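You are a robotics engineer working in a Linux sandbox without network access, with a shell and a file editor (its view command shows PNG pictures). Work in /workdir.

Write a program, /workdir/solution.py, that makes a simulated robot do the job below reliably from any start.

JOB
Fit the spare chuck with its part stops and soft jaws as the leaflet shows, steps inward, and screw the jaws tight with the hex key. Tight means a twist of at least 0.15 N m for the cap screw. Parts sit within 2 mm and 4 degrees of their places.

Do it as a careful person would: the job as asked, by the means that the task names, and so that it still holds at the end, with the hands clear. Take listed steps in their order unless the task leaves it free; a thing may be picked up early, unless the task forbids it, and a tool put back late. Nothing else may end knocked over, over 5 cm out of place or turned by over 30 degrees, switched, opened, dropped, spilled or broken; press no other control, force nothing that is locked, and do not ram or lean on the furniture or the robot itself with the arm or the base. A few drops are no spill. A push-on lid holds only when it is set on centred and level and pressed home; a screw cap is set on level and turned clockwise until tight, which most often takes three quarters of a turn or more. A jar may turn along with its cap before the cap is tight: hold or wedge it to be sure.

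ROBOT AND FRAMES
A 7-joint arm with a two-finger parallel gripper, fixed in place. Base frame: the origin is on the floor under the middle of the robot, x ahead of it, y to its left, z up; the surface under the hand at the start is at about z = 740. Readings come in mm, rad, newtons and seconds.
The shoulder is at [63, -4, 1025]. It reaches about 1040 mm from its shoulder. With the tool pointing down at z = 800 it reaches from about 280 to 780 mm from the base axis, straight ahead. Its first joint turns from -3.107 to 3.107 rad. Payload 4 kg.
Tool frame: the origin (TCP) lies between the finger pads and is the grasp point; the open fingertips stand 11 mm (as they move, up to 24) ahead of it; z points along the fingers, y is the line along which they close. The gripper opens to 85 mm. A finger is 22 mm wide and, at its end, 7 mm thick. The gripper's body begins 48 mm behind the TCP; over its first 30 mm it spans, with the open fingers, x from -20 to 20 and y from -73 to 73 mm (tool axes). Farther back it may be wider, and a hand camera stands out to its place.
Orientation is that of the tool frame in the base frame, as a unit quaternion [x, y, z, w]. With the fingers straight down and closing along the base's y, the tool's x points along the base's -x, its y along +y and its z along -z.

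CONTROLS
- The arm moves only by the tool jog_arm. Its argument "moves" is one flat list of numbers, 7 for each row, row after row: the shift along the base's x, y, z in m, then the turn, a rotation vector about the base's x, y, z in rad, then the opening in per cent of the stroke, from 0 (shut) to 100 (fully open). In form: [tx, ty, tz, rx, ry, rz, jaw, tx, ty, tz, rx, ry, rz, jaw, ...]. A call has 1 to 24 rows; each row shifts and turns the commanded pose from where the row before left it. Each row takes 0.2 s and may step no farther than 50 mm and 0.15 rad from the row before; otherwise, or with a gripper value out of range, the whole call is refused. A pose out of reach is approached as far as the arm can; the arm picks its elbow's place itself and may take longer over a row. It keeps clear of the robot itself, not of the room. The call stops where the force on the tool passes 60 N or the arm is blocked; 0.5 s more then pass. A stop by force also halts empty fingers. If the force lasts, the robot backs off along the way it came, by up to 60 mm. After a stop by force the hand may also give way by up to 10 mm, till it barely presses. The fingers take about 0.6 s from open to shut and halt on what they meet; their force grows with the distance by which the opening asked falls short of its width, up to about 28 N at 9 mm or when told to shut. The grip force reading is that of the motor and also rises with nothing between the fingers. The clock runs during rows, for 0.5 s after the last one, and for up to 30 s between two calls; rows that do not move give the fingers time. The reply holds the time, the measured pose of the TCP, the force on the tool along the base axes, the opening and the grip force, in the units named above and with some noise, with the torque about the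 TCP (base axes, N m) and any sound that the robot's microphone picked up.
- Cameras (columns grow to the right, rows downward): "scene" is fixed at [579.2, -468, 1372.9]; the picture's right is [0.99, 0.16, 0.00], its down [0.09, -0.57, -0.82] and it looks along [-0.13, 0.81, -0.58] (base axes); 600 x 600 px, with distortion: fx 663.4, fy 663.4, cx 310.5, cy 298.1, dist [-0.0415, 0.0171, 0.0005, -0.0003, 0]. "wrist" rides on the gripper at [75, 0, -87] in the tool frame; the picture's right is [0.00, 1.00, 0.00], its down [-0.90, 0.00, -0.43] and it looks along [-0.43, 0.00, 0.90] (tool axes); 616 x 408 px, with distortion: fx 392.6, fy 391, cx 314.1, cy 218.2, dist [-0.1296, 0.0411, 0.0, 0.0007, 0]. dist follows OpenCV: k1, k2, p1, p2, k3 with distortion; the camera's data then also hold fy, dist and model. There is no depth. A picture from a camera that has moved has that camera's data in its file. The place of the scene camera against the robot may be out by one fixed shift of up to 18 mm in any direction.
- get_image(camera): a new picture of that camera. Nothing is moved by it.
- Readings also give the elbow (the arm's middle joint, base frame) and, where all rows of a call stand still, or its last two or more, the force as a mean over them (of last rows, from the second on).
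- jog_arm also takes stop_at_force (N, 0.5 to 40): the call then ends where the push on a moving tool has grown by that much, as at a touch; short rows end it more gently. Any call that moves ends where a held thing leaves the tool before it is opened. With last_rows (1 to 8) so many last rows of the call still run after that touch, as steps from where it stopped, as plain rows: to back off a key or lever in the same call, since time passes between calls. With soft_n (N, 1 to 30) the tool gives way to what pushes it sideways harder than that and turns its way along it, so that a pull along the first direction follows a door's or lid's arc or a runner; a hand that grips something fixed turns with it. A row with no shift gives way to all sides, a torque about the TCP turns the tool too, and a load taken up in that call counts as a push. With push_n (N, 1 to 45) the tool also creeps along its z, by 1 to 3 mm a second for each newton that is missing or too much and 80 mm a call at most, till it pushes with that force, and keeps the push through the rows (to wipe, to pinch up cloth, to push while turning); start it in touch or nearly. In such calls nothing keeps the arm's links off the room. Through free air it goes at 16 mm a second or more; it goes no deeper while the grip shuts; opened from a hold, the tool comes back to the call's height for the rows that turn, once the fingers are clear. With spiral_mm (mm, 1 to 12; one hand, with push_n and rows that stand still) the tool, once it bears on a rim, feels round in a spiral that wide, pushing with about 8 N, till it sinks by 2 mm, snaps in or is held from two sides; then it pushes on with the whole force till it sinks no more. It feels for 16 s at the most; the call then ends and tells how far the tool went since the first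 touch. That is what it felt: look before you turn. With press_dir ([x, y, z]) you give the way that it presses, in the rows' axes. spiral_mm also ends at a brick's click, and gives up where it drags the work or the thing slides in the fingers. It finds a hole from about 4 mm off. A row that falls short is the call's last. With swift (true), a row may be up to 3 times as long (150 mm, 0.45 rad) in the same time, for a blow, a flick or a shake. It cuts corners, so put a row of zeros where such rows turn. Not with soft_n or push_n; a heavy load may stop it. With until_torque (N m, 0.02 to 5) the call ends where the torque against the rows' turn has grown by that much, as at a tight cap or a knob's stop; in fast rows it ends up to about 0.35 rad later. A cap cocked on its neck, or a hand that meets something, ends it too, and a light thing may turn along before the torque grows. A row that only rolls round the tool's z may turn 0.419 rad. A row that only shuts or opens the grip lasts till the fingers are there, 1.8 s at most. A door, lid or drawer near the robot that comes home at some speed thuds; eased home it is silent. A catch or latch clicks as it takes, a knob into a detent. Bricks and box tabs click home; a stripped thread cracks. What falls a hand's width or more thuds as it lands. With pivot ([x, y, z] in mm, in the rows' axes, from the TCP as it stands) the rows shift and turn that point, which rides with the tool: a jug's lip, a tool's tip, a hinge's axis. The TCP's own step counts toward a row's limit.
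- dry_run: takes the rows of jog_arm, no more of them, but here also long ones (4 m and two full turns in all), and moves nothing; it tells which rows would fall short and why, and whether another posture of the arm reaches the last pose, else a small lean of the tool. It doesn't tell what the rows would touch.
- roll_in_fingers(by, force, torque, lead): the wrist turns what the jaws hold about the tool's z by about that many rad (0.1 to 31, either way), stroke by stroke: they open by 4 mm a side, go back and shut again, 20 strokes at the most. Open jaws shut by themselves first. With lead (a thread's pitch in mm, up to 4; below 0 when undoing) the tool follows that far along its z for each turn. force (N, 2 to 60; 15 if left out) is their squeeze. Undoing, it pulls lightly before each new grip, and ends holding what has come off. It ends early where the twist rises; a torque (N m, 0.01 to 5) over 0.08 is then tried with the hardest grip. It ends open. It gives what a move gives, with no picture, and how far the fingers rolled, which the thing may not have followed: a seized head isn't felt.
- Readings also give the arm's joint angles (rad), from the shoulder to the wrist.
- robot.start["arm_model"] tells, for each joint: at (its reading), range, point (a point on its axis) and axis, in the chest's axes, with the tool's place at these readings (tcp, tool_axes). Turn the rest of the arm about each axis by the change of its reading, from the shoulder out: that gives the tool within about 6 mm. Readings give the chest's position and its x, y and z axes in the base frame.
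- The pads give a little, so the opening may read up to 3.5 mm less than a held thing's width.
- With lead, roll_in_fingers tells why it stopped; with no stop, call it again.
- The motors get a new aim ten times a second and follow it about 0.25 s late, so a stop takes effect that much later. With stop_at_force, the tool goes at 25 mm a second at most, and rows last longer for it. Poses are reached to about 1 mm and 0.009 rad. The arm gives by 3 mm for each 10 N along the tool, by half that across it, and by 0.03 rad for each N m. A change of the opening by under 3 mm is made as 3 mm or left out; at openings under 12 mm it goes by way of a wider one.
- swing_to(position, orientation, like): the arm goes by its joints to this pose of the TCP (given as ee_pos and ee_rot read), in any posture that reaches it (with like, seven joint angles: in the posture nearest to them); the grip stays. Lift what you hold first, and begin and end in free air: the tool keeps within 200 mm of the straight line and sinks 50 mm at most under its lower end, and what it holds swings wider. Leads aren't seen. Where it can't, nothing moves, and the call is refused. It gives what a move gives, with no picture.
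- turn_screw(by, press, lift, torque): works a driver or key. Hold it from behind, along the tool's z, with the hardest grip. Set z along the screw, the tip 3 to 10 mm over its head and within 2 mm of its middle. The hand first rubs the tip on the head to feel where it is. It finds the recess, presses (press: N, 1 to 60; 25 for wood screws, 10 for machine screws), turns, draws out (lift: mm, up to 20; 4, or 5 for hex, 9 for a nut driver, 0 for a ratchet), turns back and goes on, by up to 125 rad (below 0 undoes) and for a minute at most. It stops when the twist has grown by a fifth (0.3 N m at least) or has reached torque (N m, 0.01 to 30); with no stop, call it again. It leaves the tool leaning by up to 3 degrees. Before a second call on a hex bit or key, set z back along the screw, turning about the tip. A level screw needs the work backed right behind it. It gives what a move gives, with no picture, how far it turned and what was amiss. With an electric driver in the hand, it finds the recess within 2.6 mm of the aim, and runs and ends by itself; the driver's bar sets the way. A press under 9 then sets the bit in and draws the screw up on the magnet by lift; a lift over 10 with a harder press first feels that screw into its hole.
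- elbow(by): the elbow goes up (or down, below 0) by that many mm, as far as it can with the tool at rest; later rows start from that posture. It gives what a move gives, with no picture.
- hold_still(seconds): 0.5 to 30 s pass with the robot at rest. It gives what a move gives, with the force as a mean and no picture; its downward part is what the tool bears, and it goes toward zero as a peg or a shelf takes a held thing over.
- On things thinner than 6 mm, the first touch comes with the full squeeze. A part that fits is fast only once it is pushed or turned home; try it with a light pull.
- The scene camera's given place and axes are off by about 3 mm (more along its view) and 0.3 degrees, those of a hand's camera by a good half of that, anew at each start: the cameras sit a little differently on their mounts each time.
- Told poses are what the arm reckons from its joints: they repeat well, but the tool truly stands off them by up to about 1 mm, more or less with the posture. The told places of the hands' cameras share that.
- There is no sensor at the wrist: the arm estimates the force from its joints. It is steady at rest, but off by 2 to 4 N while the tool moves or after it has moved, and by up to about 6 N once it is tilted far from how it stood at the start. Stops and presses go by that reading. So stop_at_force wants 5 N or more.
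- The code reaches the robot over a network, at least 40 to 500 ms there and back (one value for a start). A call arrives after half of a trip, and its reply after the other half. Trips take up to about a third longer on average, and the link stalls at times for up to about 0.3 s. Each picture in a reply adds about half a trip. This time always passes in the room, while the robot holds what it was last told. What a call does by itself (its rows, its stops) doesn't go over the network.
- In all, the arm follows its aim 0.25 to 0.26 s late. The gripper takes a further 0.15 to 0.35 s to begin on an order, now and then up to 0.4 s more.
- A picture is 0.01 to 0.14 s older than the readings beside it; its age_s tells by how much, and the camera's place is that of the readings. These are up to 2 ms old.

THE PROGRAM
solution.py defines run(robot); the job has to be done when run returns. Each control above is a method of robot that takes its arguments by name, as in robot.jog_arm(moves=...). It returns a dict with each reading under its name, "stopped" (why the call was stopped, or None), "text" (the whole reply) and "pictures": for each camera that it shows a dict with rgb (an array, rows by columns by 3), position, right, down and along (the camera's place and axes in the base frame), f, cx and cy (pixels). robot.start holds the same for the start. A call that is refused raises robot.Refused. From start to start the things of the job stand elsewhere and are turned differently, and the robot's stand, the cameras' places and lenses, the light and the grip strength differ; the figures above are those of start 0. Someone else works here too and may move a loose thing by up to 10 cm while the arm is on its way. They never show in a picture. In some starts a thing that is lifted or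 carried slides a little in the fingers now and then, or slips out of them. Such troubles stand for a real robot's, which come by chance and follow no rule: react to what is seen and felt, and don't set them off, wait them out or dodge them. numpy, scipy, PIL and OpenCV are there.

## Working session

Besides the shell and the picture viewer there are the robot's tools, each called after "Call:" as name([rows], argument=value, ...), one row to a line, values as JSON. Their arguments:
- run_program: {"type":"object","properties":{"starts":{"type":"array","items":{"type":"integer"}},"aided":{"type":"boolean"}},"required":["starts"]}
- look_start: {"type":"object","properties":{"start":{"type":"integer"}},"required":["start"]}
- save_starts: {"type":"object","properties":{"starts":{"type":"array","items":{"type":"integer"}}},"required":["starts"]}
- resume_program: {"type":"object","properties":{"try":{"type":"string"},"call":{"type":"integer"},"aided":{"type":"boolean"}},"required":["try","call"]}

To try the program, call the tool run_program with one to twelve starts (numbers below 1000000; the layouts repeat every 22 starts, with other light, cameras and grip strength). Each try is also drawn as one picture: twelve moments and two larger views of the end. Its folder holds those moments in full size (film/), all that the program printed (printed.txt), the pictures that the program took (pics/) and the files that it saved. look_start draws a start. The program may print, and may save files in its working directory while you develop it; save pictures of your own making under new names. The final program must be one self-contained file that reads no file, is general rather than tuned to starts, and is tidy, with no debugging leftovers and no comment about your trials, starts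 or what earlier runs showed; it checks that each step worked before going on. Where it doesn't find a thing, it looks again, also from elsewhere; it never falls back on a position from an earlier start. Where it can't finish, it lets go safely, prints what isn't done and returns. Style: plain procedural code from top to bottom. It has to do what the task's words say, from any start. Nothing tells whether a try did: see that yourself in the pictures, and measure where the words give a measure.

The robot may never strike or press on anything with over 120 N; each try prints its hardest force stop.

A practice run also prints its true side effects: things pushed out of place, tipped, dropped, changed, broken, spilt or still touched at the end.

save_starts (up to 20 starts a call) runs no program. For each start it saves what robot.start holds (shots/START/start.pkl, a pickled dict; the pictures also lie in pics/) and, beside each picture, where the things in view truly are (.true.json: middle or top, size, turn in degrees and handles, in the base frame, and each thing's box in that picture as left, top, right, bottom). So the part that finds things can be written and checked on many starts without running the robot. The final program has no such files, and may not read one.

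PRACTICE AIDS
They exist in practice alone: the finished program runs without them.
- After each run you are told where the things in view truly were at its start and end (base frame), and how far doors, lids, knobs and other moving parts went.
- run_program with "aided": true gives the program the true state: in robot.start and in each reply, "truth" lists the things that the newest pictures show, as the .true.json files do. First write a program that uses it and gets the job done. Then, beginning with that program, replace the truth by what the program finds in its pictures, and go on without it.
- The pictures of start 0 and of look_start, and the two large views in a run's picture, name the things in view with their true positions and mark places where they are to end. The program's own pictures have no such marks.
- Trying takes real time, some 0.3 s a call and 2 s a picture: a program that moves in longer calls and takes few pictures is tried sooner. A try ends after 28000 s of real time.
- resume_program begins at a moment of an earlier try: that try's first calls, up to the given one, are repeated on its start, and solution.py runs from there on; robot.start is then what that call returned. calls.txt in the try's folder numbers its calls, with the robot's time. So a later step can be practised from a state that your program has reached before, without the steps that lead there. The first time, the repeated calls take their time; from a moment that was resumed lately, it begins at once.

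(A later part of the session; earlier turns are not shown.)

```bash
cd /workdir; cat dev/p7_handle.py
```

```text
# ---------------------------------------------------------------- measuring from close by

def of_kind(job, kind):
    return [thing for thing in job['things'] if thing['kind'] == kind]


def judged(thing, pics, solid):
    return dict(thing, **dict(zip(('score', 'views'), agreement(thing, pics, solid))))


def absent(seen):
    return seen['views'] > 0.3 and seen['score'] < 0.35


def refit_anchor(job, anchor, pics):
    """The chuck or a block as these pictures show it, which takes out the arm's own error in that posture."""
    if anchor['kind'] == 'table':
        return dict(anchor, score=0, views=0)
    solid = solids([thing for thing in job['things'] if thing is not anchor and thing['kind'] != 'master jaw'])
    spread = [1, 1, 0.5, 0, 0, 0.002] if anchor['kind'] == 'chuck' else [2, 2, 0.3, 0, 0, 0.02]
    seen = judged(fit(anchor, pics, solid, spread, (6, 4, 3)), pics, solid)
    log('  anchor', anchor['kind'], seen['T'][:3, 3] - anchor['T'][:3, 3], round(seen['score'], 2), round(seen['views'], 2))
    return seen if seen['score'] > 0.4 and seen['views'] > 0.15 else dict(seen, T=anchor['T'])


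def refit(job, thing, pics):
    """The thing as these pictures show it near its known pose, with a score and the number of views."""
    solid, seat = obstacles(job, thing), thing.get('seat')
    if seat and seat['anchor']['kind'] in BLOCKS:
        motion = refit_anchor(job, seat['anchor'], pics)['T'] @ inverse(seat['anchor']['T'])
        thing, tilt = dict(thing, T=motion @ thing['T']), 1.5 / seat['depth']
        pivot = frame(apply(thing['T'], seat['depth'] / 2 * UP))
        return judged(fit(thing, pics, solid, [0.4, 0.4, 0, tilt, tilt, 0.1], (12, 8, 5, 3), pivot), pics, solid)
    if seat and seat['anchor']['kind'] == 'chuck':
        return judged(fit(thing, pics, solid, [1.5, 1.5, 1.5, 0.02, 0.02, 0.03], (6, 4, 3)), pics, solid)
    return judged(fit(thing, pics, solid, [3, 3, 0, 0, 0, 0.1], (8, 5, 3)), pics, solid)


def check_grip(job, pics):
    """Measure how the held thing lies between the fingers, as it may have slid down or swung there."""
    held, tool, solid = job['held'], tool_pose(job), obstacles(job)
    pads = frame(apply(held['T'], held['point']), hand_axes(bearing(tool[:3, 1]) + np.pi / 2))
    tries = []
    for slide, swing in [(0, 0), (3, 0), (6, 0), (10, 0), (0, 0.1), (0, -0.1), (4, 0.1), (4, -0.1), (2, 0.25), (2, -0.25)]:
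        start = dict(held, T=pads @ frame([0, 0, slide], rot_y(swing)) @ inverse(pads) @ held['T'])
        seen = fit(start, pics, solid, [0.6, 0.3, 2, 0.005, 0.02, 0], (6, 4, 3), pads)
        tries.append((agreement(seen, pics, solid)[0] - 0.1 * (slide > 0) - 0.15 * (swing != 0), seen['T']))
        if tries[-1][0] > 0.7:
            break
    score, T = max(tries, key=lambda option: option[0])
    log('  grip', len(tries), (inverse(pads) @ T @ inverse(held['T']) @ pads)[:3, 3], np.degrees(turn_between(inverse(pads) @ held['T'], inverse(pads) @ T))[1].round(1), 'tip', T[:3, 3] - held['T'][:3, 3], np.round(agreement(held, pics, solid), 2), round(score, 2))
    note('grip', job, pics)
    if score > 0.3:
        held.update(T=T, grip=inverse(tool) @ T)
    log('   ', tell(held))


# ---------------------------------------------------------------- picking and placing

def take(job, move):
    """Look at the part on the way in, grip it and lift it."""
    part, hold, stance = move['part'], move['hold'], move['take']
    goal = stance['T']
    set_fingers(job, stance['opening'])
    travel(job, backed(goal, STANDOFF))
    for away in (18, 0):
        pics = [look(job)]
        seen = refit(job, part, pics)
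        log('  seen', seen['T'][:3, 3] - part['T'][:3, 3], round(seen['views'], 2), tell(seen))
        note('take', job, pics, part=part)
        if absent(seen):
            raise RuntimeError(f"the {part['kind']} is not where it was")
        if seen['views'] > 0.2:
            goal, part['T'] = seen['T'] @ inverse(part['T']) @ goal, seen['T']
        if feel(job, backed(goal, away), step=5 if away else 3) > 3:
            raise RuntimeError('the fingers met something')
    set_fingers(job, 0.0)
    width = job['reading']['gripper_width']
    if not -3.5 < width - hold['width'] < 2:
        raise RuntimeError(f"the {part['kind']} was not caught")
    missed = inverse(tool_pose(job)) @ goal
    grip = frame(missed[:3, 3] * [1, 0, 1], rot_y(rot_vector(missed[:3, :3])[1])) @ hold['grip']
    part.update(grip=grip, point=hold['point'], width=width, seat=None)
    job['held'] = part
    jog(job, shifted(job['aim'], stance['rise'] * UP), 8)


def sink(job, release, depth):
    """Lower what is held to the pose release, trying round about if it meets a rim. Tells whether it got there."""
    held, slack = job['held'], min(depth / 2, 5) if depth else 5
    for k, aside in enumerate([0] + [0.9 * heading(a) for a in (0, 2.1, 4.2)] + [1.7 * heading(a) for a in range(1, 7)]):
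        goal = shifted(release, aside) @ inverse(held['grip'])
        jog(job, shifted(goal, (depth + 5) * UP), 5)
        feel(job, shifted(goal, -1.5 * UP), force=8.0, step=2.5)
        log('  sunk', k, held['T'][:3, 3] - release[:3, 3])
        if held['T'][2, 3] - release[2, 3] > slack and k == 0:
            check_grip(job, [look(job)])
        if held['T'][2, 3] - release[2, 3] < slack:
            return True
        jog(job, shifted(job['aim'], 4 * UP), 5)
    return False


def let_go(job, opening):
    job['held'] = None
    set_fingers(job, opening)
    jog(job, backed(job['aim'], 20), 5)
    jog(job, backed(job['aim'], STANDOFF - 20))


def put(job, move):
    """Carry the held part over its seat, aim it by a picture, set it in, let go and see that it stays."""
    part, seat, stance = move['part'], move['seat'], move['put']
    place = inverse(seat['anchor']['T']) @ stance['T'] @ move['hold']['grip']
    travel(job, shifted(stance['T'], stance['rise'] * UP))
    for _ in range(2):
        pics = [look(job)]
        check_grip(job, pics)
        anchor = refit_anchor(job, seat['anchor'], pics)
        if anchor['kind'] in BLOCKS and absent(anchor):
            raise RuntimeError(f"the {anchor['kind']} is not where it was")
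        release = anchor['T'] @ place
        jog(job, shifted(release, (seat['depth'] + 16) * UP) @ inverse(part['grip']))
        if sink(job, release, seat['depth']):
            break
        jog(job, shifted(release, stance['rise'] * UP) @ inverse(part['grip']), 10)
    else:
        raise RuntimeError(f"the {part['kind']} does not go in")
    let_go(job, stance['opening'])
    part.update(T=seat_pose(seat), seat=seat)
    pics = [look(job)]
    seen = refit(job, part, pics)
    log('  placed', seen['T'][:3, 3] - part['T'][:3, 3], round(seen['views'], 2), tell(seen))
    note('placed', job, pics, part=part)
    if absent(seen):
        raise RuntimeError(f"the {part['kind']} did not stay in its place")


def carry_out(job, move):
    log('MOVE', desc(move))
    milestone(job)
    if job['held'] is None:
        take(job, move)
    if move['seat'] is not None:
        put(job, move)


# ---------------------------------------------------------------- keeping track, and troubles

def lodge(job, thing):
    """Note whether a thing sits properly on one of the chuck's seats or stands in a block's hole."""
    kind, thing['seat'] = thing['kind'], None
    for seat in job['seats'].get(kind, []):
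        there = dict(thing, T=seat_pose(seat))
        shift, turn = np.abs(middle(thing) - middle(there)), np.abs(turn_between(thing['T'], there['T']))
        if max(shift[:2]) < 2 and shift[2] < (1.5 if kind == 'jaw' else 4) and max(turn[:3 if kind == 'jaw' else 2]) < 0.07:
            thing.update(there, seat=seat)
    for block, hole, depth in holes(job, kind):
        if np.linalg.norm(thing['T'][:3, 3] - hole) < 5 and thing['T'][2, 2] > 0.95:
            thing['seat'] = make_seat(block, thing['T'], depth)


def empty_seats(job, kind):
    return [seat for seat in job['seats'][kind] if not any(part.get('seat') is seat for part in of_kind(job, kind))]


def missing(job):
    return [kind for kind, count in COUNTS.items() if len(of_kind(job, kind)) < count]


def restock(job, pics, points, margin):
    """Bring the list of things up to date with these pictures."""
    note('restock', job, pics, points=points, margin=margin)
    for thing in [thing for thing in job['things'] if thing['kind'] in COUNTS]:
        seen = refit(job, thing, pics)
        if seen['views'] > 0.5 and seen['score'] < 0.45:
            log('  gone', tell(seen))
            job['things'] = [other for other in job['things'] if other is not thing]
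        elif seen['views'] > 0.9:
            if thing.get('seat') and thing['seat']['anchor'] is job['chuck']: log('  seated', middle(seen) - middle(thing), np.degrees(turn_between(thing['T'], seen['T'])), round(seen['views'], 1), tell(seen))
            thing['T'] = seen['T']
            lodge(job, thing)
    for kind in job['seats']:
        for seat in empty_seats(job, kind):
            seen = refit(job, {'kind': kind, 'T': seat_pose(seat), 'seat': seat}, pics)
            if kind in missing(job) and seen['views'] > 0.5 and seen['score'] > 0.55 and clash(seen, obstacles(job)) < 20:
                lodge(job, seen)
                log('  found on seat', tell(seen))
                job['things'].append(seen)
    for thing in find_all(job, pics, job['things'], points, margin):
        job['things'].append(thing)
        lodge(job, thing)
        log('  found', tell(thing))


def look_round(job, spot, away, margin):
    """Look at a spot from three sides and take stock of the things there."""
    set_fingers(job, FULL_OPENING)
    views = [(-1.8, -0.35), (0, 0), (1.8, -0.35)]
    pics = [pic for turn, slant in views for pic in look_at(job, spot, away, outward(spot) + turn, slant)]
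    restock(job, pics, [spot], margin)
    return pics


def back_off(job):
    """Take the hand out from among the things, along its fingers or upward."""
    here = job['aim'] = tool_pose(job)
    solid, points = obstacles(job), hand_skin(round(job['reading']['gripper_width']))
    ways = [60 * UP] if job['held'] else [-60 * here[:3, 2], 60 * UP]
    way = max(ways, key=lambda way: room(job, solid, shifted(here, way / 3), points) - 50 * (span(shifted(here, way)) > REACH))
    feel(job, shifted(here, way), force=25, step=5)
    job['aim'] = tool_pose(job)


def put_down(job):
    """Set down what the hand holds: in a hole or as it rests best, or else on the table just as it is held."""
    held, solid = job['held'], obstacles(job)
    for seats in (stopovers(job, solid, held), table_seats(job, solid, held, [held['T'][:3, :3]])):
        moves = [plan_move(job, solid, held, seat, [], {}) for seat in seats]
        move = min(moves, key=lambda m: m['cost'], default={'cost': np.inf})
        if move['cost'] < np.inf and job['held']:
            try:
                carry_out(job, move)
            except RuntimeError:
                if not job['held']:
                    return
                back_off(job)


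def free_hand(job):
    """Get the hand empty and clear of the things."""
    if job['held']:
        back_off(job)
        put_down(job)
    job['held'] = None
    set_fingers(job, min(max(job['opening'], job['reading']['gripper_width'] + 8), FULL_OPENING))
    back_off(job)


def recover(job):
    """After a trouble: look afresh at the things round that place, and at the whole table if one is missing."""
    spot = apply(tool_pose(job), [0, 0, 50]) * FLAT + (job['top'] + 20) * UP
    milestone(job)
    free_hand(job)
    pics = look_round(job, spot, 330, 220)
    if missing(job):
        pics += sweep(job, job['chuck']['T'], (85, -120), (420, 210, 0, -210, -420))
        restock(job, pics, job['table'][:, 0], 0)


def persist(job, step, *arguments):
    """Do a step, and after a trouble look again and start it anew."""
    for attempt in range(7):
        try:
            if attempt:
                recover(job)
            return step(job, *arguments)
        except (RuntimeError, job['robot'].Refused) as trouble:
            print(f'trouble: {trouble}')
    raise RuntimeError('too many troubles')
```

```bash
cd /workdir; cat dev/p8_screw.py dev/p9_job.py dev/z_debug.py
```

```text
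# ---------------------------------------------------------------- tightening

PITCH, RUN, HEAD = 1.25, 7.0, 43.0
HALF_STROKE, SLACK, TIGHT = 2.6, 0.05, 0.6


def key_pose(job, axes, yaw, height, aside=0.0):
    """The tool pose that has the key's tip that high in the frame axes, turned by yaw about their z."""
    return axes @ frame(height * UP + aside, rot_z(yaw)) @ inverse(job['held']['grip'])


def key_state(job, axes, tool):
    """The yaw and the height of the key in the frame axes with the tool at that pose."""
    key = inverse(axes) @ tool @ job['held']['grip']
    return bearing(key[:3, 0]), key[2, 3]


def screw_axes(job, head):
    """A frame on a screw's head to turn the key in. At yaw 0 the wrist is in the middle of its range,
    and z leans toward the robot as far as the reach asks for."""
    level = rot_z(outward(head) - bearing(job['held']['grip'][:3, 0]))
    for lean in np.arange(0, 0.09, 0.005):
        axes = frame(head, rot(lean * np.cross(heading(outward(head)), UP)) @ level)
        if max(span(key_pose(job, axes, yaw, 0)) for yaw in range(7)) < REACH - 6:
            break
    return axes


def enter_socket(job, axes, yaw):
    """Lower the key onto the head, a little farther round each time, until it drops into the socket."""
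    height = 2.0
    for k in range(8):
        jog(job, key_pose(job, axes, yaw - 0.13 * k, height + 2.5), 10)
        if feel(job, key_pose(job, axes, yaw - 0.13 * k, -11), step=2.5) < 1.2:
            raise RuntimeError('the key met no screw')
        height = key_state(job, axes, tool_pose(job))[1]
        log('  peck', k, round(height, 1))
        if height < -3 or k == 7:
            return
        jog(job, shifted(job['aim'], 3 * UP))


def pull_tight(job, axes):
    """Turn on in small steps until the screw bears the twist, then ease off. Tells whether it bore it."""
    yaw, height = key_state(job, axes, job['aim'])
    twists = []
    for turn in [-SLACK] + list(np.arange(1, 15) * 0.05):
        follow(job, [key_pose(job, axes, yaw - turn, height)] * 2)
        twists.append(job['reading']['torque'][2])
        if twists[-1] - twists[0] > TIGHT + 0.1:
            break
    follow(job, [key_pose(job, axes, yaw - turn + SLACK * 1.4, height)] * 2)
    log('  twists', twists, job['reading']['torque'][2])
    return twists[-1] - job['reading']['torque'][2] > TIGHT - 0.15


def tighten(job, seat):
    """Run a screw down stroke by stroke and pull it tight. Before each stroke the key is aimed by a picture."""
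    key, head = job['held'], frame(HEAD * UP)
    axes, yaw = screw_axes(job, (seat_pose(seat) @ head)[:3, 3]), HALF_STROKE
    travel(job, key_pose(job, axes, yaw, 20))
    for count in range(20):
        pics = [look(job)]
        check_grip(job, pics)
        if key['grip'][2, 2] > -0.99 or apply(key['grip'], key['point'])[2] > finger_tip(key['width']) - 10:
            raise RuntimeError('the key has shifted in the fingers')
        axes = screw_axes(job, (refit_anchor(job, job['chuck'], pics)['T'] @ seat['rest'] @ head)[:3, 3])
        log('  axes', axes[:3, 3], axes[:3, 2], 'grip', key['grip'][:3, 3], key['grip'][:3, 2])
        enter_socket(job, axes, yaw)
        yaw, height = key_state(job, axes, job['aim'])
        wobble = 0.6 * (count % 4) * (seat['sunk'] >= RUN and height > -3)
        stroke = [key_pose(job, axes, y, height, wobble * heading(1.2 * y + count))
                  for y in np.linspace(yaw, -HALF_STROKE, 38)[1:]]
        stopped = follow(job, stroke, push_n=10, until_torque=0.4)
        tr(job, 'stroke')
        log('  off', apply(inverse(axes), key['T'][:3, 3]), stopped)
        if np.linalg.norm(apply(inverse(axes), key['T'][:3, 3])[:2]) > 4:
            raise RuntimeError('the key ran off the screw')
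        seat['tight'] = bool(stopped) and pull_tight(job, axes)
        end, height = key_state(job, axes, job['aim'])
        advance = RUN - seat['sunk'] if seat['tight'] else min((yaw - end) * PITCH / (2 * np.pi), RUN - seat['sunk'])
        seat.update(sunk=seat['sunk'] + advance, rest=shifted(seat['rest'], -advance * UP))
        end += 0 if stopped else SLACK
        follow(job, [key_pose(job, axes, end, height)] + line(key_pose(job, axes, end, height), key_pose(job, axes, end, 20), 4))
        if seat['tight']:
            return jog(job, key_pose(job, axes, end, 22))
        yaw = HALF_STROKE + 0.1 - (HALF_STROKE + 0.1 - end) % (np.pi / 3)
        follow(job, [job['aim'] @ frame(0, rot_z((end - yaw) * k / 13)) for k in range(1, 14)])
        jog(job, key_pose(job, axes, yaw, 20))
    raise RuntimeError('the screw does not come tight')


# ---------------------------------------------------------------- the job

# Each kind's seat on the chuck: its radius and height, the depth of the fit, and how far the part slides in by itself.
SEATS = {'stop': (-35.06, -13, 13, 0), 'jaw': (52.2, 6, 3.5, 0), 'screw': (52.05, 3, 20, 14)}


def take_stock(job):
    """Lay out the seats on the chuck, and see that all parts, the key and the blocks are known."""
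    chuck = job['chuck']
    job['seats'] = {kind: [make_seat(chuck, chuck['T'] @ third @ frame([radius, 0, z]), depth,
                                     chuck['T'] @ third @ frame([radius, 0, z + slide])) for third in THIRDS]
                    for kind, (radius, z, depth, slide) in SEATS.items()}
    for seat in job['seats']['screw']:
        seat.update(sunk=0.0, tight=False)
    for thing in job['things']:
        lodge(job, thing)
        log(tell(thing), bool(thing['seat']))
    job['key yaw'] = next((bearing(key['T'][:3, 0]) for key in of_kind(job, 'key')), None)


def fit_parts(job, kind):
    """Put a part of this kind on each of its seats on the chuck, and check the seats from three sides."""
    for _ in range(15):
        if not empty_seats(job, kind):
            look_round(job, apply(job['chuck']['T'], 20 * UP), 230, 120)
            if not empty_seats(job, kind):
                return
        loose = [part for part in of_kind(job, kind) if not part['seat'] or part['seat']['anchor'] is not job['chuck']]
        if not loose:
            raise RuntimeError(f'a {kind} is missing')
        carry_out(job, plan_next(job, loose, empty_seats(job, kind), holds(kind)))
    raise RuntimeError(f'the {kind}s are not all in place')


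def the_key(job):
    if not of_kind(job, 'key') or not of_kind(job, 'key block'):
        raise RuntimeError('the key or its block is missing')
    return of_kind(job, 'key')[0]


def tighten_screws(job):
    """Get the key into the fingers, by way of a stopover if its block is far away, and tighten each screw."""
    if empty_seats(job, 'screw'):
        fit_parts(job, 'screw')
    for _ in range(4):
        if job['held'] is None:
            carry_out(job, plan_next(job, [the_key(job)], [None], driving_holds()))
    if job['held'] is None:
        raise RuntimeError('no straight grip on the key')
    for seat in job['seats']['screw']:
        if not seat['tight']:
            milestone(job)
            tighten(job, seat)


def return_key(job):
    """Stand the key in its block, turned as it was found."""
    for _ in range(4):
        key, block = the_key(job), of_kind(job, 'key block')[0]
        _, _, floor, depth = HOLES['key block']
        home = make_seat(block, frame(apply(block['T'], floor * UP), rot_z(job['key yaw'])), depth)
        move = plan_next(job, [key], [home], holds('key'))
        carry_out(job, move)
        if move['seat'] is home:
            return
    raise RuntimeError('the key is not back in its block')


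def run(robot):
    robot = wrap_robot(robot)
    job = {'robot': robot, 'reading': robot.start, 'opening': FULL_OPENING, 'trim': np.eye(4), 'top': TABLE_HEIGHT,
           'things': [], 'held': None}
    job['aim'] = tool_pose(job)
    try:
        survey(job)
        take_stock(job)
        for kind in SEATS:
            persist(job, fit_parts, kind)
        persist(job, tighten_screws)
        persist(job, return_key)
        look_round(job, apply(job['chuck']['T'], 20 * UP), 260, 120)
        print('done', job['reading']['t'], 'cpu', time.process_time())
    except Exception:
        print(traceback.format_exc())


# ================================================================ development harness (not in the final program)
import builtins, pickle, time, types, traceback
np.set_printoptions(suppress=True, linewidth=250, precision=2)
REC = {'n': 0, 'pic': 0, 'truth': {}}
def log(*a): builtins.print(*a, file=open('log.txt', 'a'))
def print(*a): builtins.print(*a); log('PRINT', *a)
def wrap_robot(robot):
    def make(name):
        def call(**k):
            REC['n'] += 1
            short = {a: (f'{len(v)//7} rows' if a == 'moves' else np.round(v, 2).tolist() if isinstance(v, list) else v) for a, v in k.items() if a not in ('orientation', 'like')}
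            try: r = getattr(robot, name)(**k)
            except robot.Refused as e:
                log(f"#{REC['n']} {name} {short} like {np.round(k.get('like', []), 2)} REFUSED {e}"); pickle.dump((name, k, str(e)), open('record.pkl', 'ab')); raise
            pickle.dump((name, k, r), open('record.pkl', 'ab'))
            if name == 'get_image':
                REC['truth'] = r.get('truth') or []; log(f"#{REC['n']} picture {REC['pic']}"); REC['pic'] += 1
            elif name != 'hold_still' or k['seconds'] > 0.5:
                extra = {a: r[a] for a in ('stopped', 'heard', 'turned', 'the tool went since the first touch', 'mean force') if r.get(a) is not None and (a != 'mean force' or 'stop_at_force' in k or 'push_n' in k or name == 'hold_still')}
                log(f"#{REC['n']} t{r['t']} {name} {short} -> {r['ee_pos']} w{r['gripper_width']} F{r['force']} T{r['torque']} q{np.round(r['joint angles'], 2).tolist()}", extra or '')
            return r
        return call
    pickle.dump(('start', {}, robot.start), open('record.pkl', 'wb'))
    return types.SimpleNamespace(start=robot.start, Refused=robot.Refused, **{n: make(n) for n in ('jog_arm', 'swing_to', 'get_image', 'hold_still', 'turn_screw', 'dry_run', 'elbow', 'roll_in_fingers')})
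TRUE_NAME = {'stop': 'part stop', 'screw': 'cap screw', 'jaw': 'soft jaw', 'key': 'hex key'}
def tell(t):
    m = middle(t); T = t['T']
    c = [u for u in REC['truth'] if u['name'] == TRUE_NAME.get(t['kind'], t['kind']) and np.linalg.norm(m - u['centre']) < 25]
    tr = min(c, key=lambda u: np.linalg.norm(m - u['centre'])) if c else None
    return f"{t['kind']} mid {m} yaw {np.degrees(bearing(T[:3, 0])):.1f} tilt {np.degrees(np.arccos(np.clip(T[2, 2], -1, 1))):.1f} score {t.get('score', 0):.2f}" + (f" TRUE {tr['centre']} yaw {tr['yaw']} tilt {tr['tilt']} z {tr['foot_top_z']}" if tr else '')
def desc(m):
    g=m['hold']['grip']; o=f"{m['part']['kind']:5s} r{np.linalg.norm((m['part']['T'][:3,3]-SHOULDER)[:2]):.0f} cost {m['cost']:.1f} w{m['hold']['width']} hc{m['hold']['cost']}"
    for e in ('take','put'):
        T=m[e]['T']; o+=f" | {e} c{m[e]['cost']:.1f} lean {np.degrees(np.arccos(-T[2,2])):.0f} open {m[e]['opening']} span {span(T):.0f}"
    return o+' -> '+(m['seat']['anchor']['kind'] if m['seat'] else 'hand')
def milestone(job):
    log('MILESTONE', REC['n']); pickle.dump({k: v for k, v in job.items() if k not in ('robot', 'reading')}, open(f"job_{REC['n']}.pkl", 'wb'))
def note(what, job, pics, **more):
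    state = {k: v for k, v in job.items() if k != 'robot'}
    state['reading'] = {k: v for k, v in job['reading'].items() if k not in ('pictures', 'text')}
    pickle.dump((what, REC['pic'] - len(pics), len(pics), state, more), open('notes.pkl', 'ab'))
def restore(robot, f):
    job = pickle.load(open(f, 'rb')); job.update(robot=robot, reading=robot.start); job.setdefault('aim', tool_pose(job)); REC['n'] = int(f.split('_')[-1][:-4]); return job

def tr(job, what=''):
    pics = [look(job)]
    s = [u for u in REC['truth'] if u['name'] == 'hex key' or (u['name'] in ('cap screw',) and np.linalg.norm(np.array(u['centre'][:2]) - job['aim'][:2, 3]) < 25)]
    if s: log('   TRUE', what, [(u['centre'], u['yaw'], u['tilt'], u['foot_top_z']) for u in s], 'diff', (s[0]['yaw'] - s[-1]['yaw']) % 60, 'tip', job['held']['T'][:3, 3] if job['held'] else '')
    note(what, job, pics)
    return pics
```

View /workdir/start0/pics/000_scene.png

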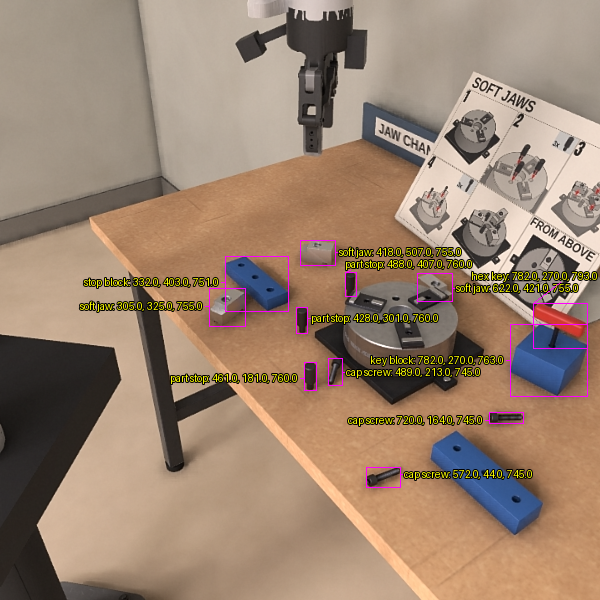

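```bash
cd /workdir; cat lg.sh; cat tmp/lib.py; cat tmp/t20.py; ls runs | tail -12; ls runs/025_start1; for s in 1 0 13 4 15 2; do echo == $s; grep -n "PRINT\|gone\|found" runs/025_start$s/log.txt | cut -c1-220 | head -30; done
```

```text
#!/bin/sh
# lg.sh RUNDIR PATTERN
grep -E "$2" $1/log.txt | sed -e 's/stopped in row/ROW/; s/the force on the tool changed.*/force/; s/jog_arm .*rows.//; s/; the commanded.*//' | cut -c1-${3:-200}
import pickle, glob, time, sys, os
for _f in sorted(glob.glob('/workdir/dev/p[0-9]_*.py')): exec(compile(open(_f).read(),_f,'exec'))
np.set_printoptions(suppress=True,linewidth=200,precision=2)
def loadpic(f,trim=np.eye(4),opening=None):
    r=pickle.load(open(f,'rb')); shot=r['pictures']['wrist']
    p=develop(shot,trim,opening if opening is not None else r['arm']['gripper_width']); p['rgb']=shot['rgb']; p['truth']=r.get('truth'); return p
def draw(pic,things,sc=2,col=(0,255,0),marks=None,im=None):
    if im is None: im=cv2.resize(pic['rgb'][:,:,::-1],None,fx=sc,fy=sc,interpolation=cv2.INTER_CUBIC)
    for t in things:
        for part in SHAPES[t['kind']]:
            uv=(project(pic,apply(t['T'],corners(part)))+0.5)*sc-0.5
            cv2.polylines(im,[cv2.convexHull(np.round(uv*16).astype(np.int32))],True,col,1,cv2.LINE_AA,4)
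    for m in marks or []:
        for uv in m['uv']: cv2.circle(im,tuple(np.round(((uv+0.5)*sc-0.5)*16).astype(int)),20,(0,255,255),-1,cv2.LINE_AA,4)
    return im
def crop(pic,im,p,sc,r):
    uv=(project(pic,np.array(p,float))+0.5)*sc
    return cv2.getRectSubPix(im,(int(2*r*sc),int(2*r*sc)),(float(uv[0]),float(uv[1])))
def grid(ims,cols,f='tmp/a.png'):
    ims=list(ims)
    while len(ims)%cols: ims.append(np.zeros_like(ims[0]))
    cv2.imwrite(f,np.vstack([np.hstack(ims[i:i+cols]) for i in range(0,len(ims),cols)]))
def records(d):
    out=[]
    with open(d+'/record.pkl','rb') as f:
        while True:
            try: out.append(pickle.load(f))
            except EOFError: break
    return out
NAME={'part stop':'stop','cap screw':'screw','soft jaw':'jaw','hex key':'key'}
def sdir(s): return glob.glob(f'/workdir/runs/01[56]_start{s}')[0]
def notes(d,kinds=None):
    "yields (what, pics, job, more)"
    shots=[]
    with open(d+'/record.pkl','rb') as f:
        while True:
            try: n,k,r=pickle.load(f)
            except EOFError: break
            if n=='get_image': shots.append((r['pictures']['wrist'],r.get('truth'),w))
            elif not isinstance(r,str): w=r['gripper_width']
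    with open(d+'/notes.pkl','rb') as f:
        while True:
            try: what,first,count,job,more=pickle.load(f)
            except EOFError: break
            if kinds and what not in kinds: continue
            pics=[]
            for shot,truth,w in shots[first:first+count]:
                p=develop(shot,job['trim'],w); p['rgb']=shot['rgb']; p['truth']=truth; pics.append(p)
            yield what,pics,job,more
def log(*a): pass
def note(*a,**k): pass
def tell(t): return ''
def label(im,s): cv2.putText(im,s,(4,18),0,0.55,(0,255,255),1,cv2.LINE_AA); return im
def bright(p): p['rgb']=(255*(p['rgb']/255)**0.6).astype(np.uint8); return p
exec(open('/workdir/tmp/lib.py').read())
ims=[]
for what,pics,job,more in notes(sys.argv[1],sys.argv[2].split(',')):
    p=bright(pics[0]); h=more.get('part') or job['held']
    im=draw(p,[],1.3)
    if h:
        m=edges(p,h,obstacles(job,h),3)
        for uv in project(p,m['points']): cv2.circle(im,tuple(np.round(((uv+0.5)*1.3-0.5)*16).astype(int)),10,(0,255,0),-1,cv2.LINE_AA,4)
    ims.append(label(im[:,140:660].copy(),what))
sel=[int(a) for a in sys.argv[3:]] or range(len(ims))
grid([ims[i] for i in sel][:6],3)
021_start5
022_start5
023_start5
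024_start5
025_start0
025_start1
025_start13
025_start15
025_start2
025_start3
025_start4
025_start6
calls.txt
film
film.png
job_128.pkl
job_151.pkl
job_173.pkl
job_207.pkl
job_239.pkl
job_266.pkl
job_309.pkl
job_405.pkl
job_406.pkl
job_480.pkl
job_525.pkl
job_529.pkl
job_53.pkl
job_570.pkl
job_611.pkl
job_652.pkl
job_692.pkl
job_74.pkl
job_96.pkl
log.txt
notes.pkl
pics
printed.txt
record.pkl
solution.py
== 1
495:PRINT trouble: the key does not go in
655:PRINT trouble: the key is not where it was
667:  gone key mid [590.13 255.25 787.42] yaw 120.0 tilt 2.7 score 0.00
698:PRINT trouble: the key or its block is missing
737:PRINT trouble: the key or its block is missing
776:PRINT trouble: the key or its block is missing
814:PRINT trouble: the key or its block is missing
852:PRINT trouble: the key or its block is missing
853:PRINT Traceback (most recent call last):
== 0
189:PRINT trouble: the jaw slipped
201:  found jaw mid [419.53 507.64 755.12] yaw -5.3 tilt 0.0 score 0.99 TRUE [420.0, 508.0, 755.0] yaw -5.0 tilt 0 z [740.0, 770.0]
470:PRINT trouble: the key slipped
518:PRINT trouble: the key or its block is missing
556:PRINT trouble: the key or its block is missing
594:PRINT trouble: the key or its block is missing
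632:PRINT trouble: the key or its block is missing
670:PRINT trouble: the key or its block is missing
708:PRINT trouble: the key or its block is missing
709:PRINT Traceback (most recent call last):
== 13
97:PRINT trouble: the stop slipped
110:  found stop mid [612.33 256.8  747.84] yaw -91.5 tilt 90.0 score 0.63 TRUE [612.0, 258.0, 752.0] yaw 174.0 tilt 67 z [736.0, 769.0]
123:PRINT trouble: the stop slipped
136:  found stop mid [704.25 234.43 759.84] yaw 54.1 tilt 90.0 score 0.77 TRUE [704.0, 235.0, 760.0] yaw 87.0 tilt 90 z [750.0, 770.0]
137:PRINT trouble: no way to grip the stop
148:PRINT trouble: no way to grip the stop
158:PRINT trouble: no way to grip the stop
168:PRINT trouble: no way to grip the stop
178:PRINT trouble: no way to grip the stop
179:PRINT Traceback (most recent call last):
== 4
69:PRINT trouble: the stop slipped
81:  found stop mid [238.97 544.55 747.99] yaw -121.8 tilt 90.0 score 0.95 TRUE [239.0, 545.0, 748.0] yaw -44.0 tilt 90 z [738.0, 758.0]
121:PRINT trouble: the stop slipped
133:  found stop mid [190.19 462.88 760.59] yaw 0.1 tilt 0.0 score 0.93 TRUE [190.0, 463.0, 760.0] yaw 116.0 tilt 0 z [740.0, 781.0]
421:PRINT trouble: the screw slipped
472:  found screw mid [576.25 332.75 757.56] yaw -49.6 tilt 85.0 score 0.49
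473:PRINT trouble: no way to grip the screw
483:PRINT trouble: no way to grip the screw
493:PRINT trouble: no way to grip the screw
503:PRINT trouble: no way to grip the screw
513:PRINT trouble: no way to grip the screw
523:PRINT trouble: no way to grip the screw
524:PRINT Traceback (most recent call last):
== 15
214:PRINT trouble: the jaw slipped
226:  found jaw mid [ -1.34 700.29 754.84] yaw 75.1 tilt 0.0 score 0.86 TRUE [-1.0, 701.0, 755.0] yaw 75.0 tilt 0 z [740.0, 770.0]
622:PRINT trouble: the key has shifted in the fingers
627:#502 swing_to {'position': [501.33, 516.55, 884.78]} like [ 0.86  1.    0.    0.77 -0.    1.32  0.18] REFUSED it found no way there; nothing moved
1613:  gone screw mid [344.17 584.22 823.54] yaw -30.0 tilt 0.1 score 0.43 TRUE [345.0, 584.0, 818.0] yaw -99.0 tilt 0 z [797.0, 840.0]
1616:PRINT done 2050.6 cpu 63.887111787
== 2
89:PRINT trouble: the stop is not where it was
1472:  gone screw mid [ 445.25 -381.56  823.39] yaw 74.9 tilt 0.1 score 0.43 TRUE [445.0, -381.0, 818.0] yaw 157.0 tilt 0 z [797.0, 840.0]
1473:  found on seat screw mid [ 444.94 -381.2   818.12] yaw 74.9 tilt 0.0 score 0.70 TRUE [445.0, -381.0, 818.0] yaw 157.0 tilt 0 z [797.0, 840.0]
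1474:PRINT done 1946.0 cpu 52.43432993
```

```bash
cd /workdir; for s in 0 13 4 15; do echo == $s; grep -n "PRINT trouble: the .* slipped" runs/025_start$s/log.txt | cut -d: -f1 | while read n; do sed -n "1,${n}p" runs/025_start$s/log.txt | grep MOVE | tail -1 | cut -c1-200; sed -n "$((n-5)),${n}p" runs/025_start$s/log.txt | sed -e 's/ T\[.*q\[[^]]*\]//' | cut -c1-230; echo; done; done
```

```text
== 0
MOVE jaw   r620 cost 0.1 w26 hc0 | take c0.0 lean 0 open 40 span 624 | put c0.1 lean 0 open 40 span 591 -> chuck
  seen [-0.14 -0.07  0.  ] 1.0 jaw mid [418.16 506.31 755.12] yaw -5.1 tilt 0.0 score 0.82 TRUE [418.0, 507.0, 755.0] yaw -5.0 tilt 0 z [740.0, 770.0]
#160 t309.6 jog_arm {'moves': '8 rows', 'stop_at_force': 7.0} -> [420.3, 506.5, 773.0] w40.3 F[0.4, -0.1, 2.2] 
#161 t311.0 jog_arm {'moves': '1 rows'} -> [420.2, 506.4, 773.3] w25.9 F[0.2, -0.5, 1.9] 
#162 t313.1 jog_arm {'moves': '7 rows'} -> [420.1, 506.5, 817.8] w25.9 F[0.7, -0.2, -2.8] 
#163 t314.7 swing_to {'position': [420.06, 506.41, 857.49]} -> [420.3, 505.9, 858.6] w0.0 F[2.0, 0.3, 0.0] {'stopped': 'the held thing left the tool; the commanded pose is now the measured one'}
PRINT trouble: the jaw slipped

MOVE key   r659 cost 0.0 w70 hc0 | take c0.0 lean 7 open 84 span 622 | put c0.0 lean 7 open 84 span 622 -> hand
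#387 t749.4 jog_arm {'moves': '1 rows'} -> [712.4, 16.6, 821.7] w69.6 F[1.0, 1.1, 1.9] 
#388 t751.5 jog_arm {'moves': '7 rows'} -> [711.9, 16.9, 865.9] w69.6 F[-0.2, -0.5, -0.8] 
MILESTONE 388
#389 t752.8 swing_to {'position': [711.96, 17.45, 906.23]} -> [711.6, 18.0, 906.2] w69.6 F[1.5, 0.4, -1.5] 
#390 t758.0 swing_to {'position': [607.76, 328.23, 983.19]} -> [675.6, 201.1, 948.2] w18.5 F[1.0, -0.7, 0.2] {'stopped': 'the held thing left the tool; the commanded pose is now the measured one'}
PRINT trouble: the key slipped

== 13
MOVE stop  r605 cost 0.4 w16 hc0 | take c0.0 lean 0 open 30 span 609 | put c0.4 lean 0 open 30 span 654 -> chuck
#83 t170.2 jog_arm {'moves': '8 rows', 'stop_at_force': 7.0} -> [601.2, 270.3, 784.9] w29.6 F[-0.6, 0.9, -0.5] 
#84 t171.5 jog_arm {'moves': '1 rows'} -> [601.3, 270.4, 785.1] w16.0 F[-0.6, 0.9, -0.4] 
#85 t173.6 jog_arm {'moves': '7 rows'} -> [601.6, 269.9, 830.9] w16.0 F[-1.2, 0.1, -2.7] 
#86 t174.8 swing_to {'position': [600.72, 270.54, 870.79]} -> [600.3, 270.8, 870.8] w16.0 F[-0.3, 0.5, -2.3] 
#87 t176.6 swing_to {'position': [677.24, 181.92, 918.2]} -> [610.6, 262.6, 876.3] w0.0 F[-0.5, 0.0, -0.8] {'stopped': 'the held thing left the tool; the commanded pose is now the measured one'}
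PRINT trouble: the stop slipped

MOVE stop  r664 cost 1.2 w16 hc0.7 | take c0.5 lean 0 open 30 span 674 | put c0.0 lean 0 open 30 span 644 -> chuck
#106 picture 27
  seen [0.1  0.17 0.  ] 0.45 stop mid [680.5  236.25 772.44] yaw 0.4 tilt 0.0 score 0.98 TRUE [680.0, 236.0, 772.0] yaw 157.0 tilt 0 z [752.0, 793.0]
#107 t234.7 jog_arm {'moves': '8 rows', 'stop_at_force': 7.0} -> [682.2, 242.8, 803.2] w30.4 F[-0.8, -0.1, 1.0] 
#108 t236.2 jog_arm {'moves': '1 rows'} -> [682.3, 242.9, 803.6] w15.6 F[-0.9, -0.3, 1.1] 
#109 t238.2 jog_arm {'moves': '7 rows'} -> [682.3, 243.4, 848.9] w0.0 F[-1.8, -0.2, -0.8] {'stopped': 'stopped in row 7: the held thing left the tool; the commanded pose is now the measured one'}
PRINT trouble: the stop slipped

== 4
MOVE stop  r590 cost 0.4 w16 hc0 | take c0.0 lean 0 open 30 span 594 | put c0.4 lean 0 open 30 span 508 -> chuck
#61 picture 18
  seen [-0.07  0.2   0.  ] 1.0 stop mid [253.07 557.58 760.59] yaw -0.4 tilt 0.0 score 1.00 TRUE [253.0, 558.0, 760.0] yaw -66.0 tilt 0 z [740.0, 781.0]
#62 t121.9 jog_arm {'moves': '8 rows', 'stop_at_force': 7.0} -> [253.0, 557.4, 785.6] w29.6 F[0.0, 0.8, -1.0] 
#63 t123.0 jog_arm {'moves': '1 rows'} -> [253.0, 557.4, 785.7] w15.6 F[-0.3, 0.8, -0.9] 
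#64 t125.2 jog_arm {'moves': '7 rows'} -> [252.8, 557.1, 831.0] w0.0 F[0.2, 0.2, -2.5] {'stopped': 'stopped in row 7: the held thing left the tool; the commanded pose is now the measured one'}
PRINT trouble: the stop slipped

MOVE stop  r482 cost 0.4 w16 hc0 | take c0.0 lean 0 open 30 span 487 | put c0.4 lean 0 open 30 span 565 -> chuck
#105 picture 27
  seen [ 0.48 -0.03  0.  ] 1.0 stop mid [191.26 464.31 760.59] yaw -0.0 tilt 0.0 score 0.93 TRUE [191.0, 465.0, 760.0] yaw 121.0 tilt 0 z [740.0, 781.0]
#106 t201.8 jog_arm {'moves': '8 rows', 'stop_at_force': 7.0} -> [191.3, 463.8, 785.3] w30.4 F[-0.6, -0.4, -1.4] 
#107 t203.0 jog_arm {'moves': '1 rows'} -> [191.3, 463.9, 785.5] w16.0 F[-0.5, -0.3, -1.3] 
#108 t204.2 jog_arm {'moves': '7 rows'} -> [191.1, 464.0, 817.9] w0.0 F[-0.7, -0.7, -0.7] {'stopped': 'stopped in row 5: the held thing left the tool; the commanded pose is now the measured one'}
PRINT trouble: the stop slipped

MOVE screw r580 cost 5.9 w44 hc3.5 | take c0.0 lean 0 open 58 span 568 | put c0.0 lean 0 open 58 span 561 -> table
#357 t659.9 jog_arm {'moves': '8 rows', 'stop_at_force': 7.0} -> [616.6, 104.9, 762.3] w58.0 F[-2.3, 1.2, -1.7] 
#358 t661.9 jog_arm {'moves': '1 rows'} -> [616.8, 104.9, 762.5] w43.2 F[-2.4, 1.2, -1.8] 
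#359 t663.9 jog_arm {'moves': '7 rows'} -> [616.7, 104.8, 807.7] w43.2 F[-1.3, 0.9, -2.9] 
#360 t665.5 swing_to {'position': [616.87, 105.55, 897.94]} -> [616.7, 105.7, 898.5] w43.2 F[-0.9, 1.2, -2.8] 
#361 t667.6 swing_to {'position': [526.47, 315.39, 897.74]} -> [526.5, 315.7, 898.0] w0.0 F[-1.6, 0.5, -2.0] {'stopped': 'the held thing left the tool; the commanded pose is now the measured one'}
PRINT trouble: the screw slipped

== 15
MOVE jaw   r711 cost 0.5 w26 hc0 | take c0.4 lean 15 open 40 span 635 | put c0.1 lean 15 open 40 span 638 -> chuck
  seen [ 0.09 -0.14  0.  ] 1.0 jaw mid [ 21.46 709.92 754.84] yaw 109.5 tilt 0.0 score 0.92 TRUE [22.0, 710.0, 755.0] yaw 109.0 tilt 0 z [740.0, 770.0]
#180 t318.0 jog_arm {'moves': '7 rows', 'stop_at_force': 7.0} -> [22.3, 708.5, 771.9] w40.5 F[-1.4, -0.5, 0.3] 
#181 t319.2 jog_arm {'moves': '1 rows'} -> [22.4, 708.6, 772.1] w26.0 F[-1.3, -0.2, 0.5] 
#182 t321.2 jog_arm {'moves': '7 rows'} -> [22.4, 709.0, 817.3] w26.0 F[-1.2, 0.2, -0.8] 
#183 t322.6 swing_to {'position': [21.03, 708.87, 856.63]} -> [21.2, 708.4, 856.8] w0.0 F[-1.6, 0.0, 0.5] {'stopped': 'the held thing left the tool; the commanded pose is now the measured one'}
PRINT trouble: the jaw slipped
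```

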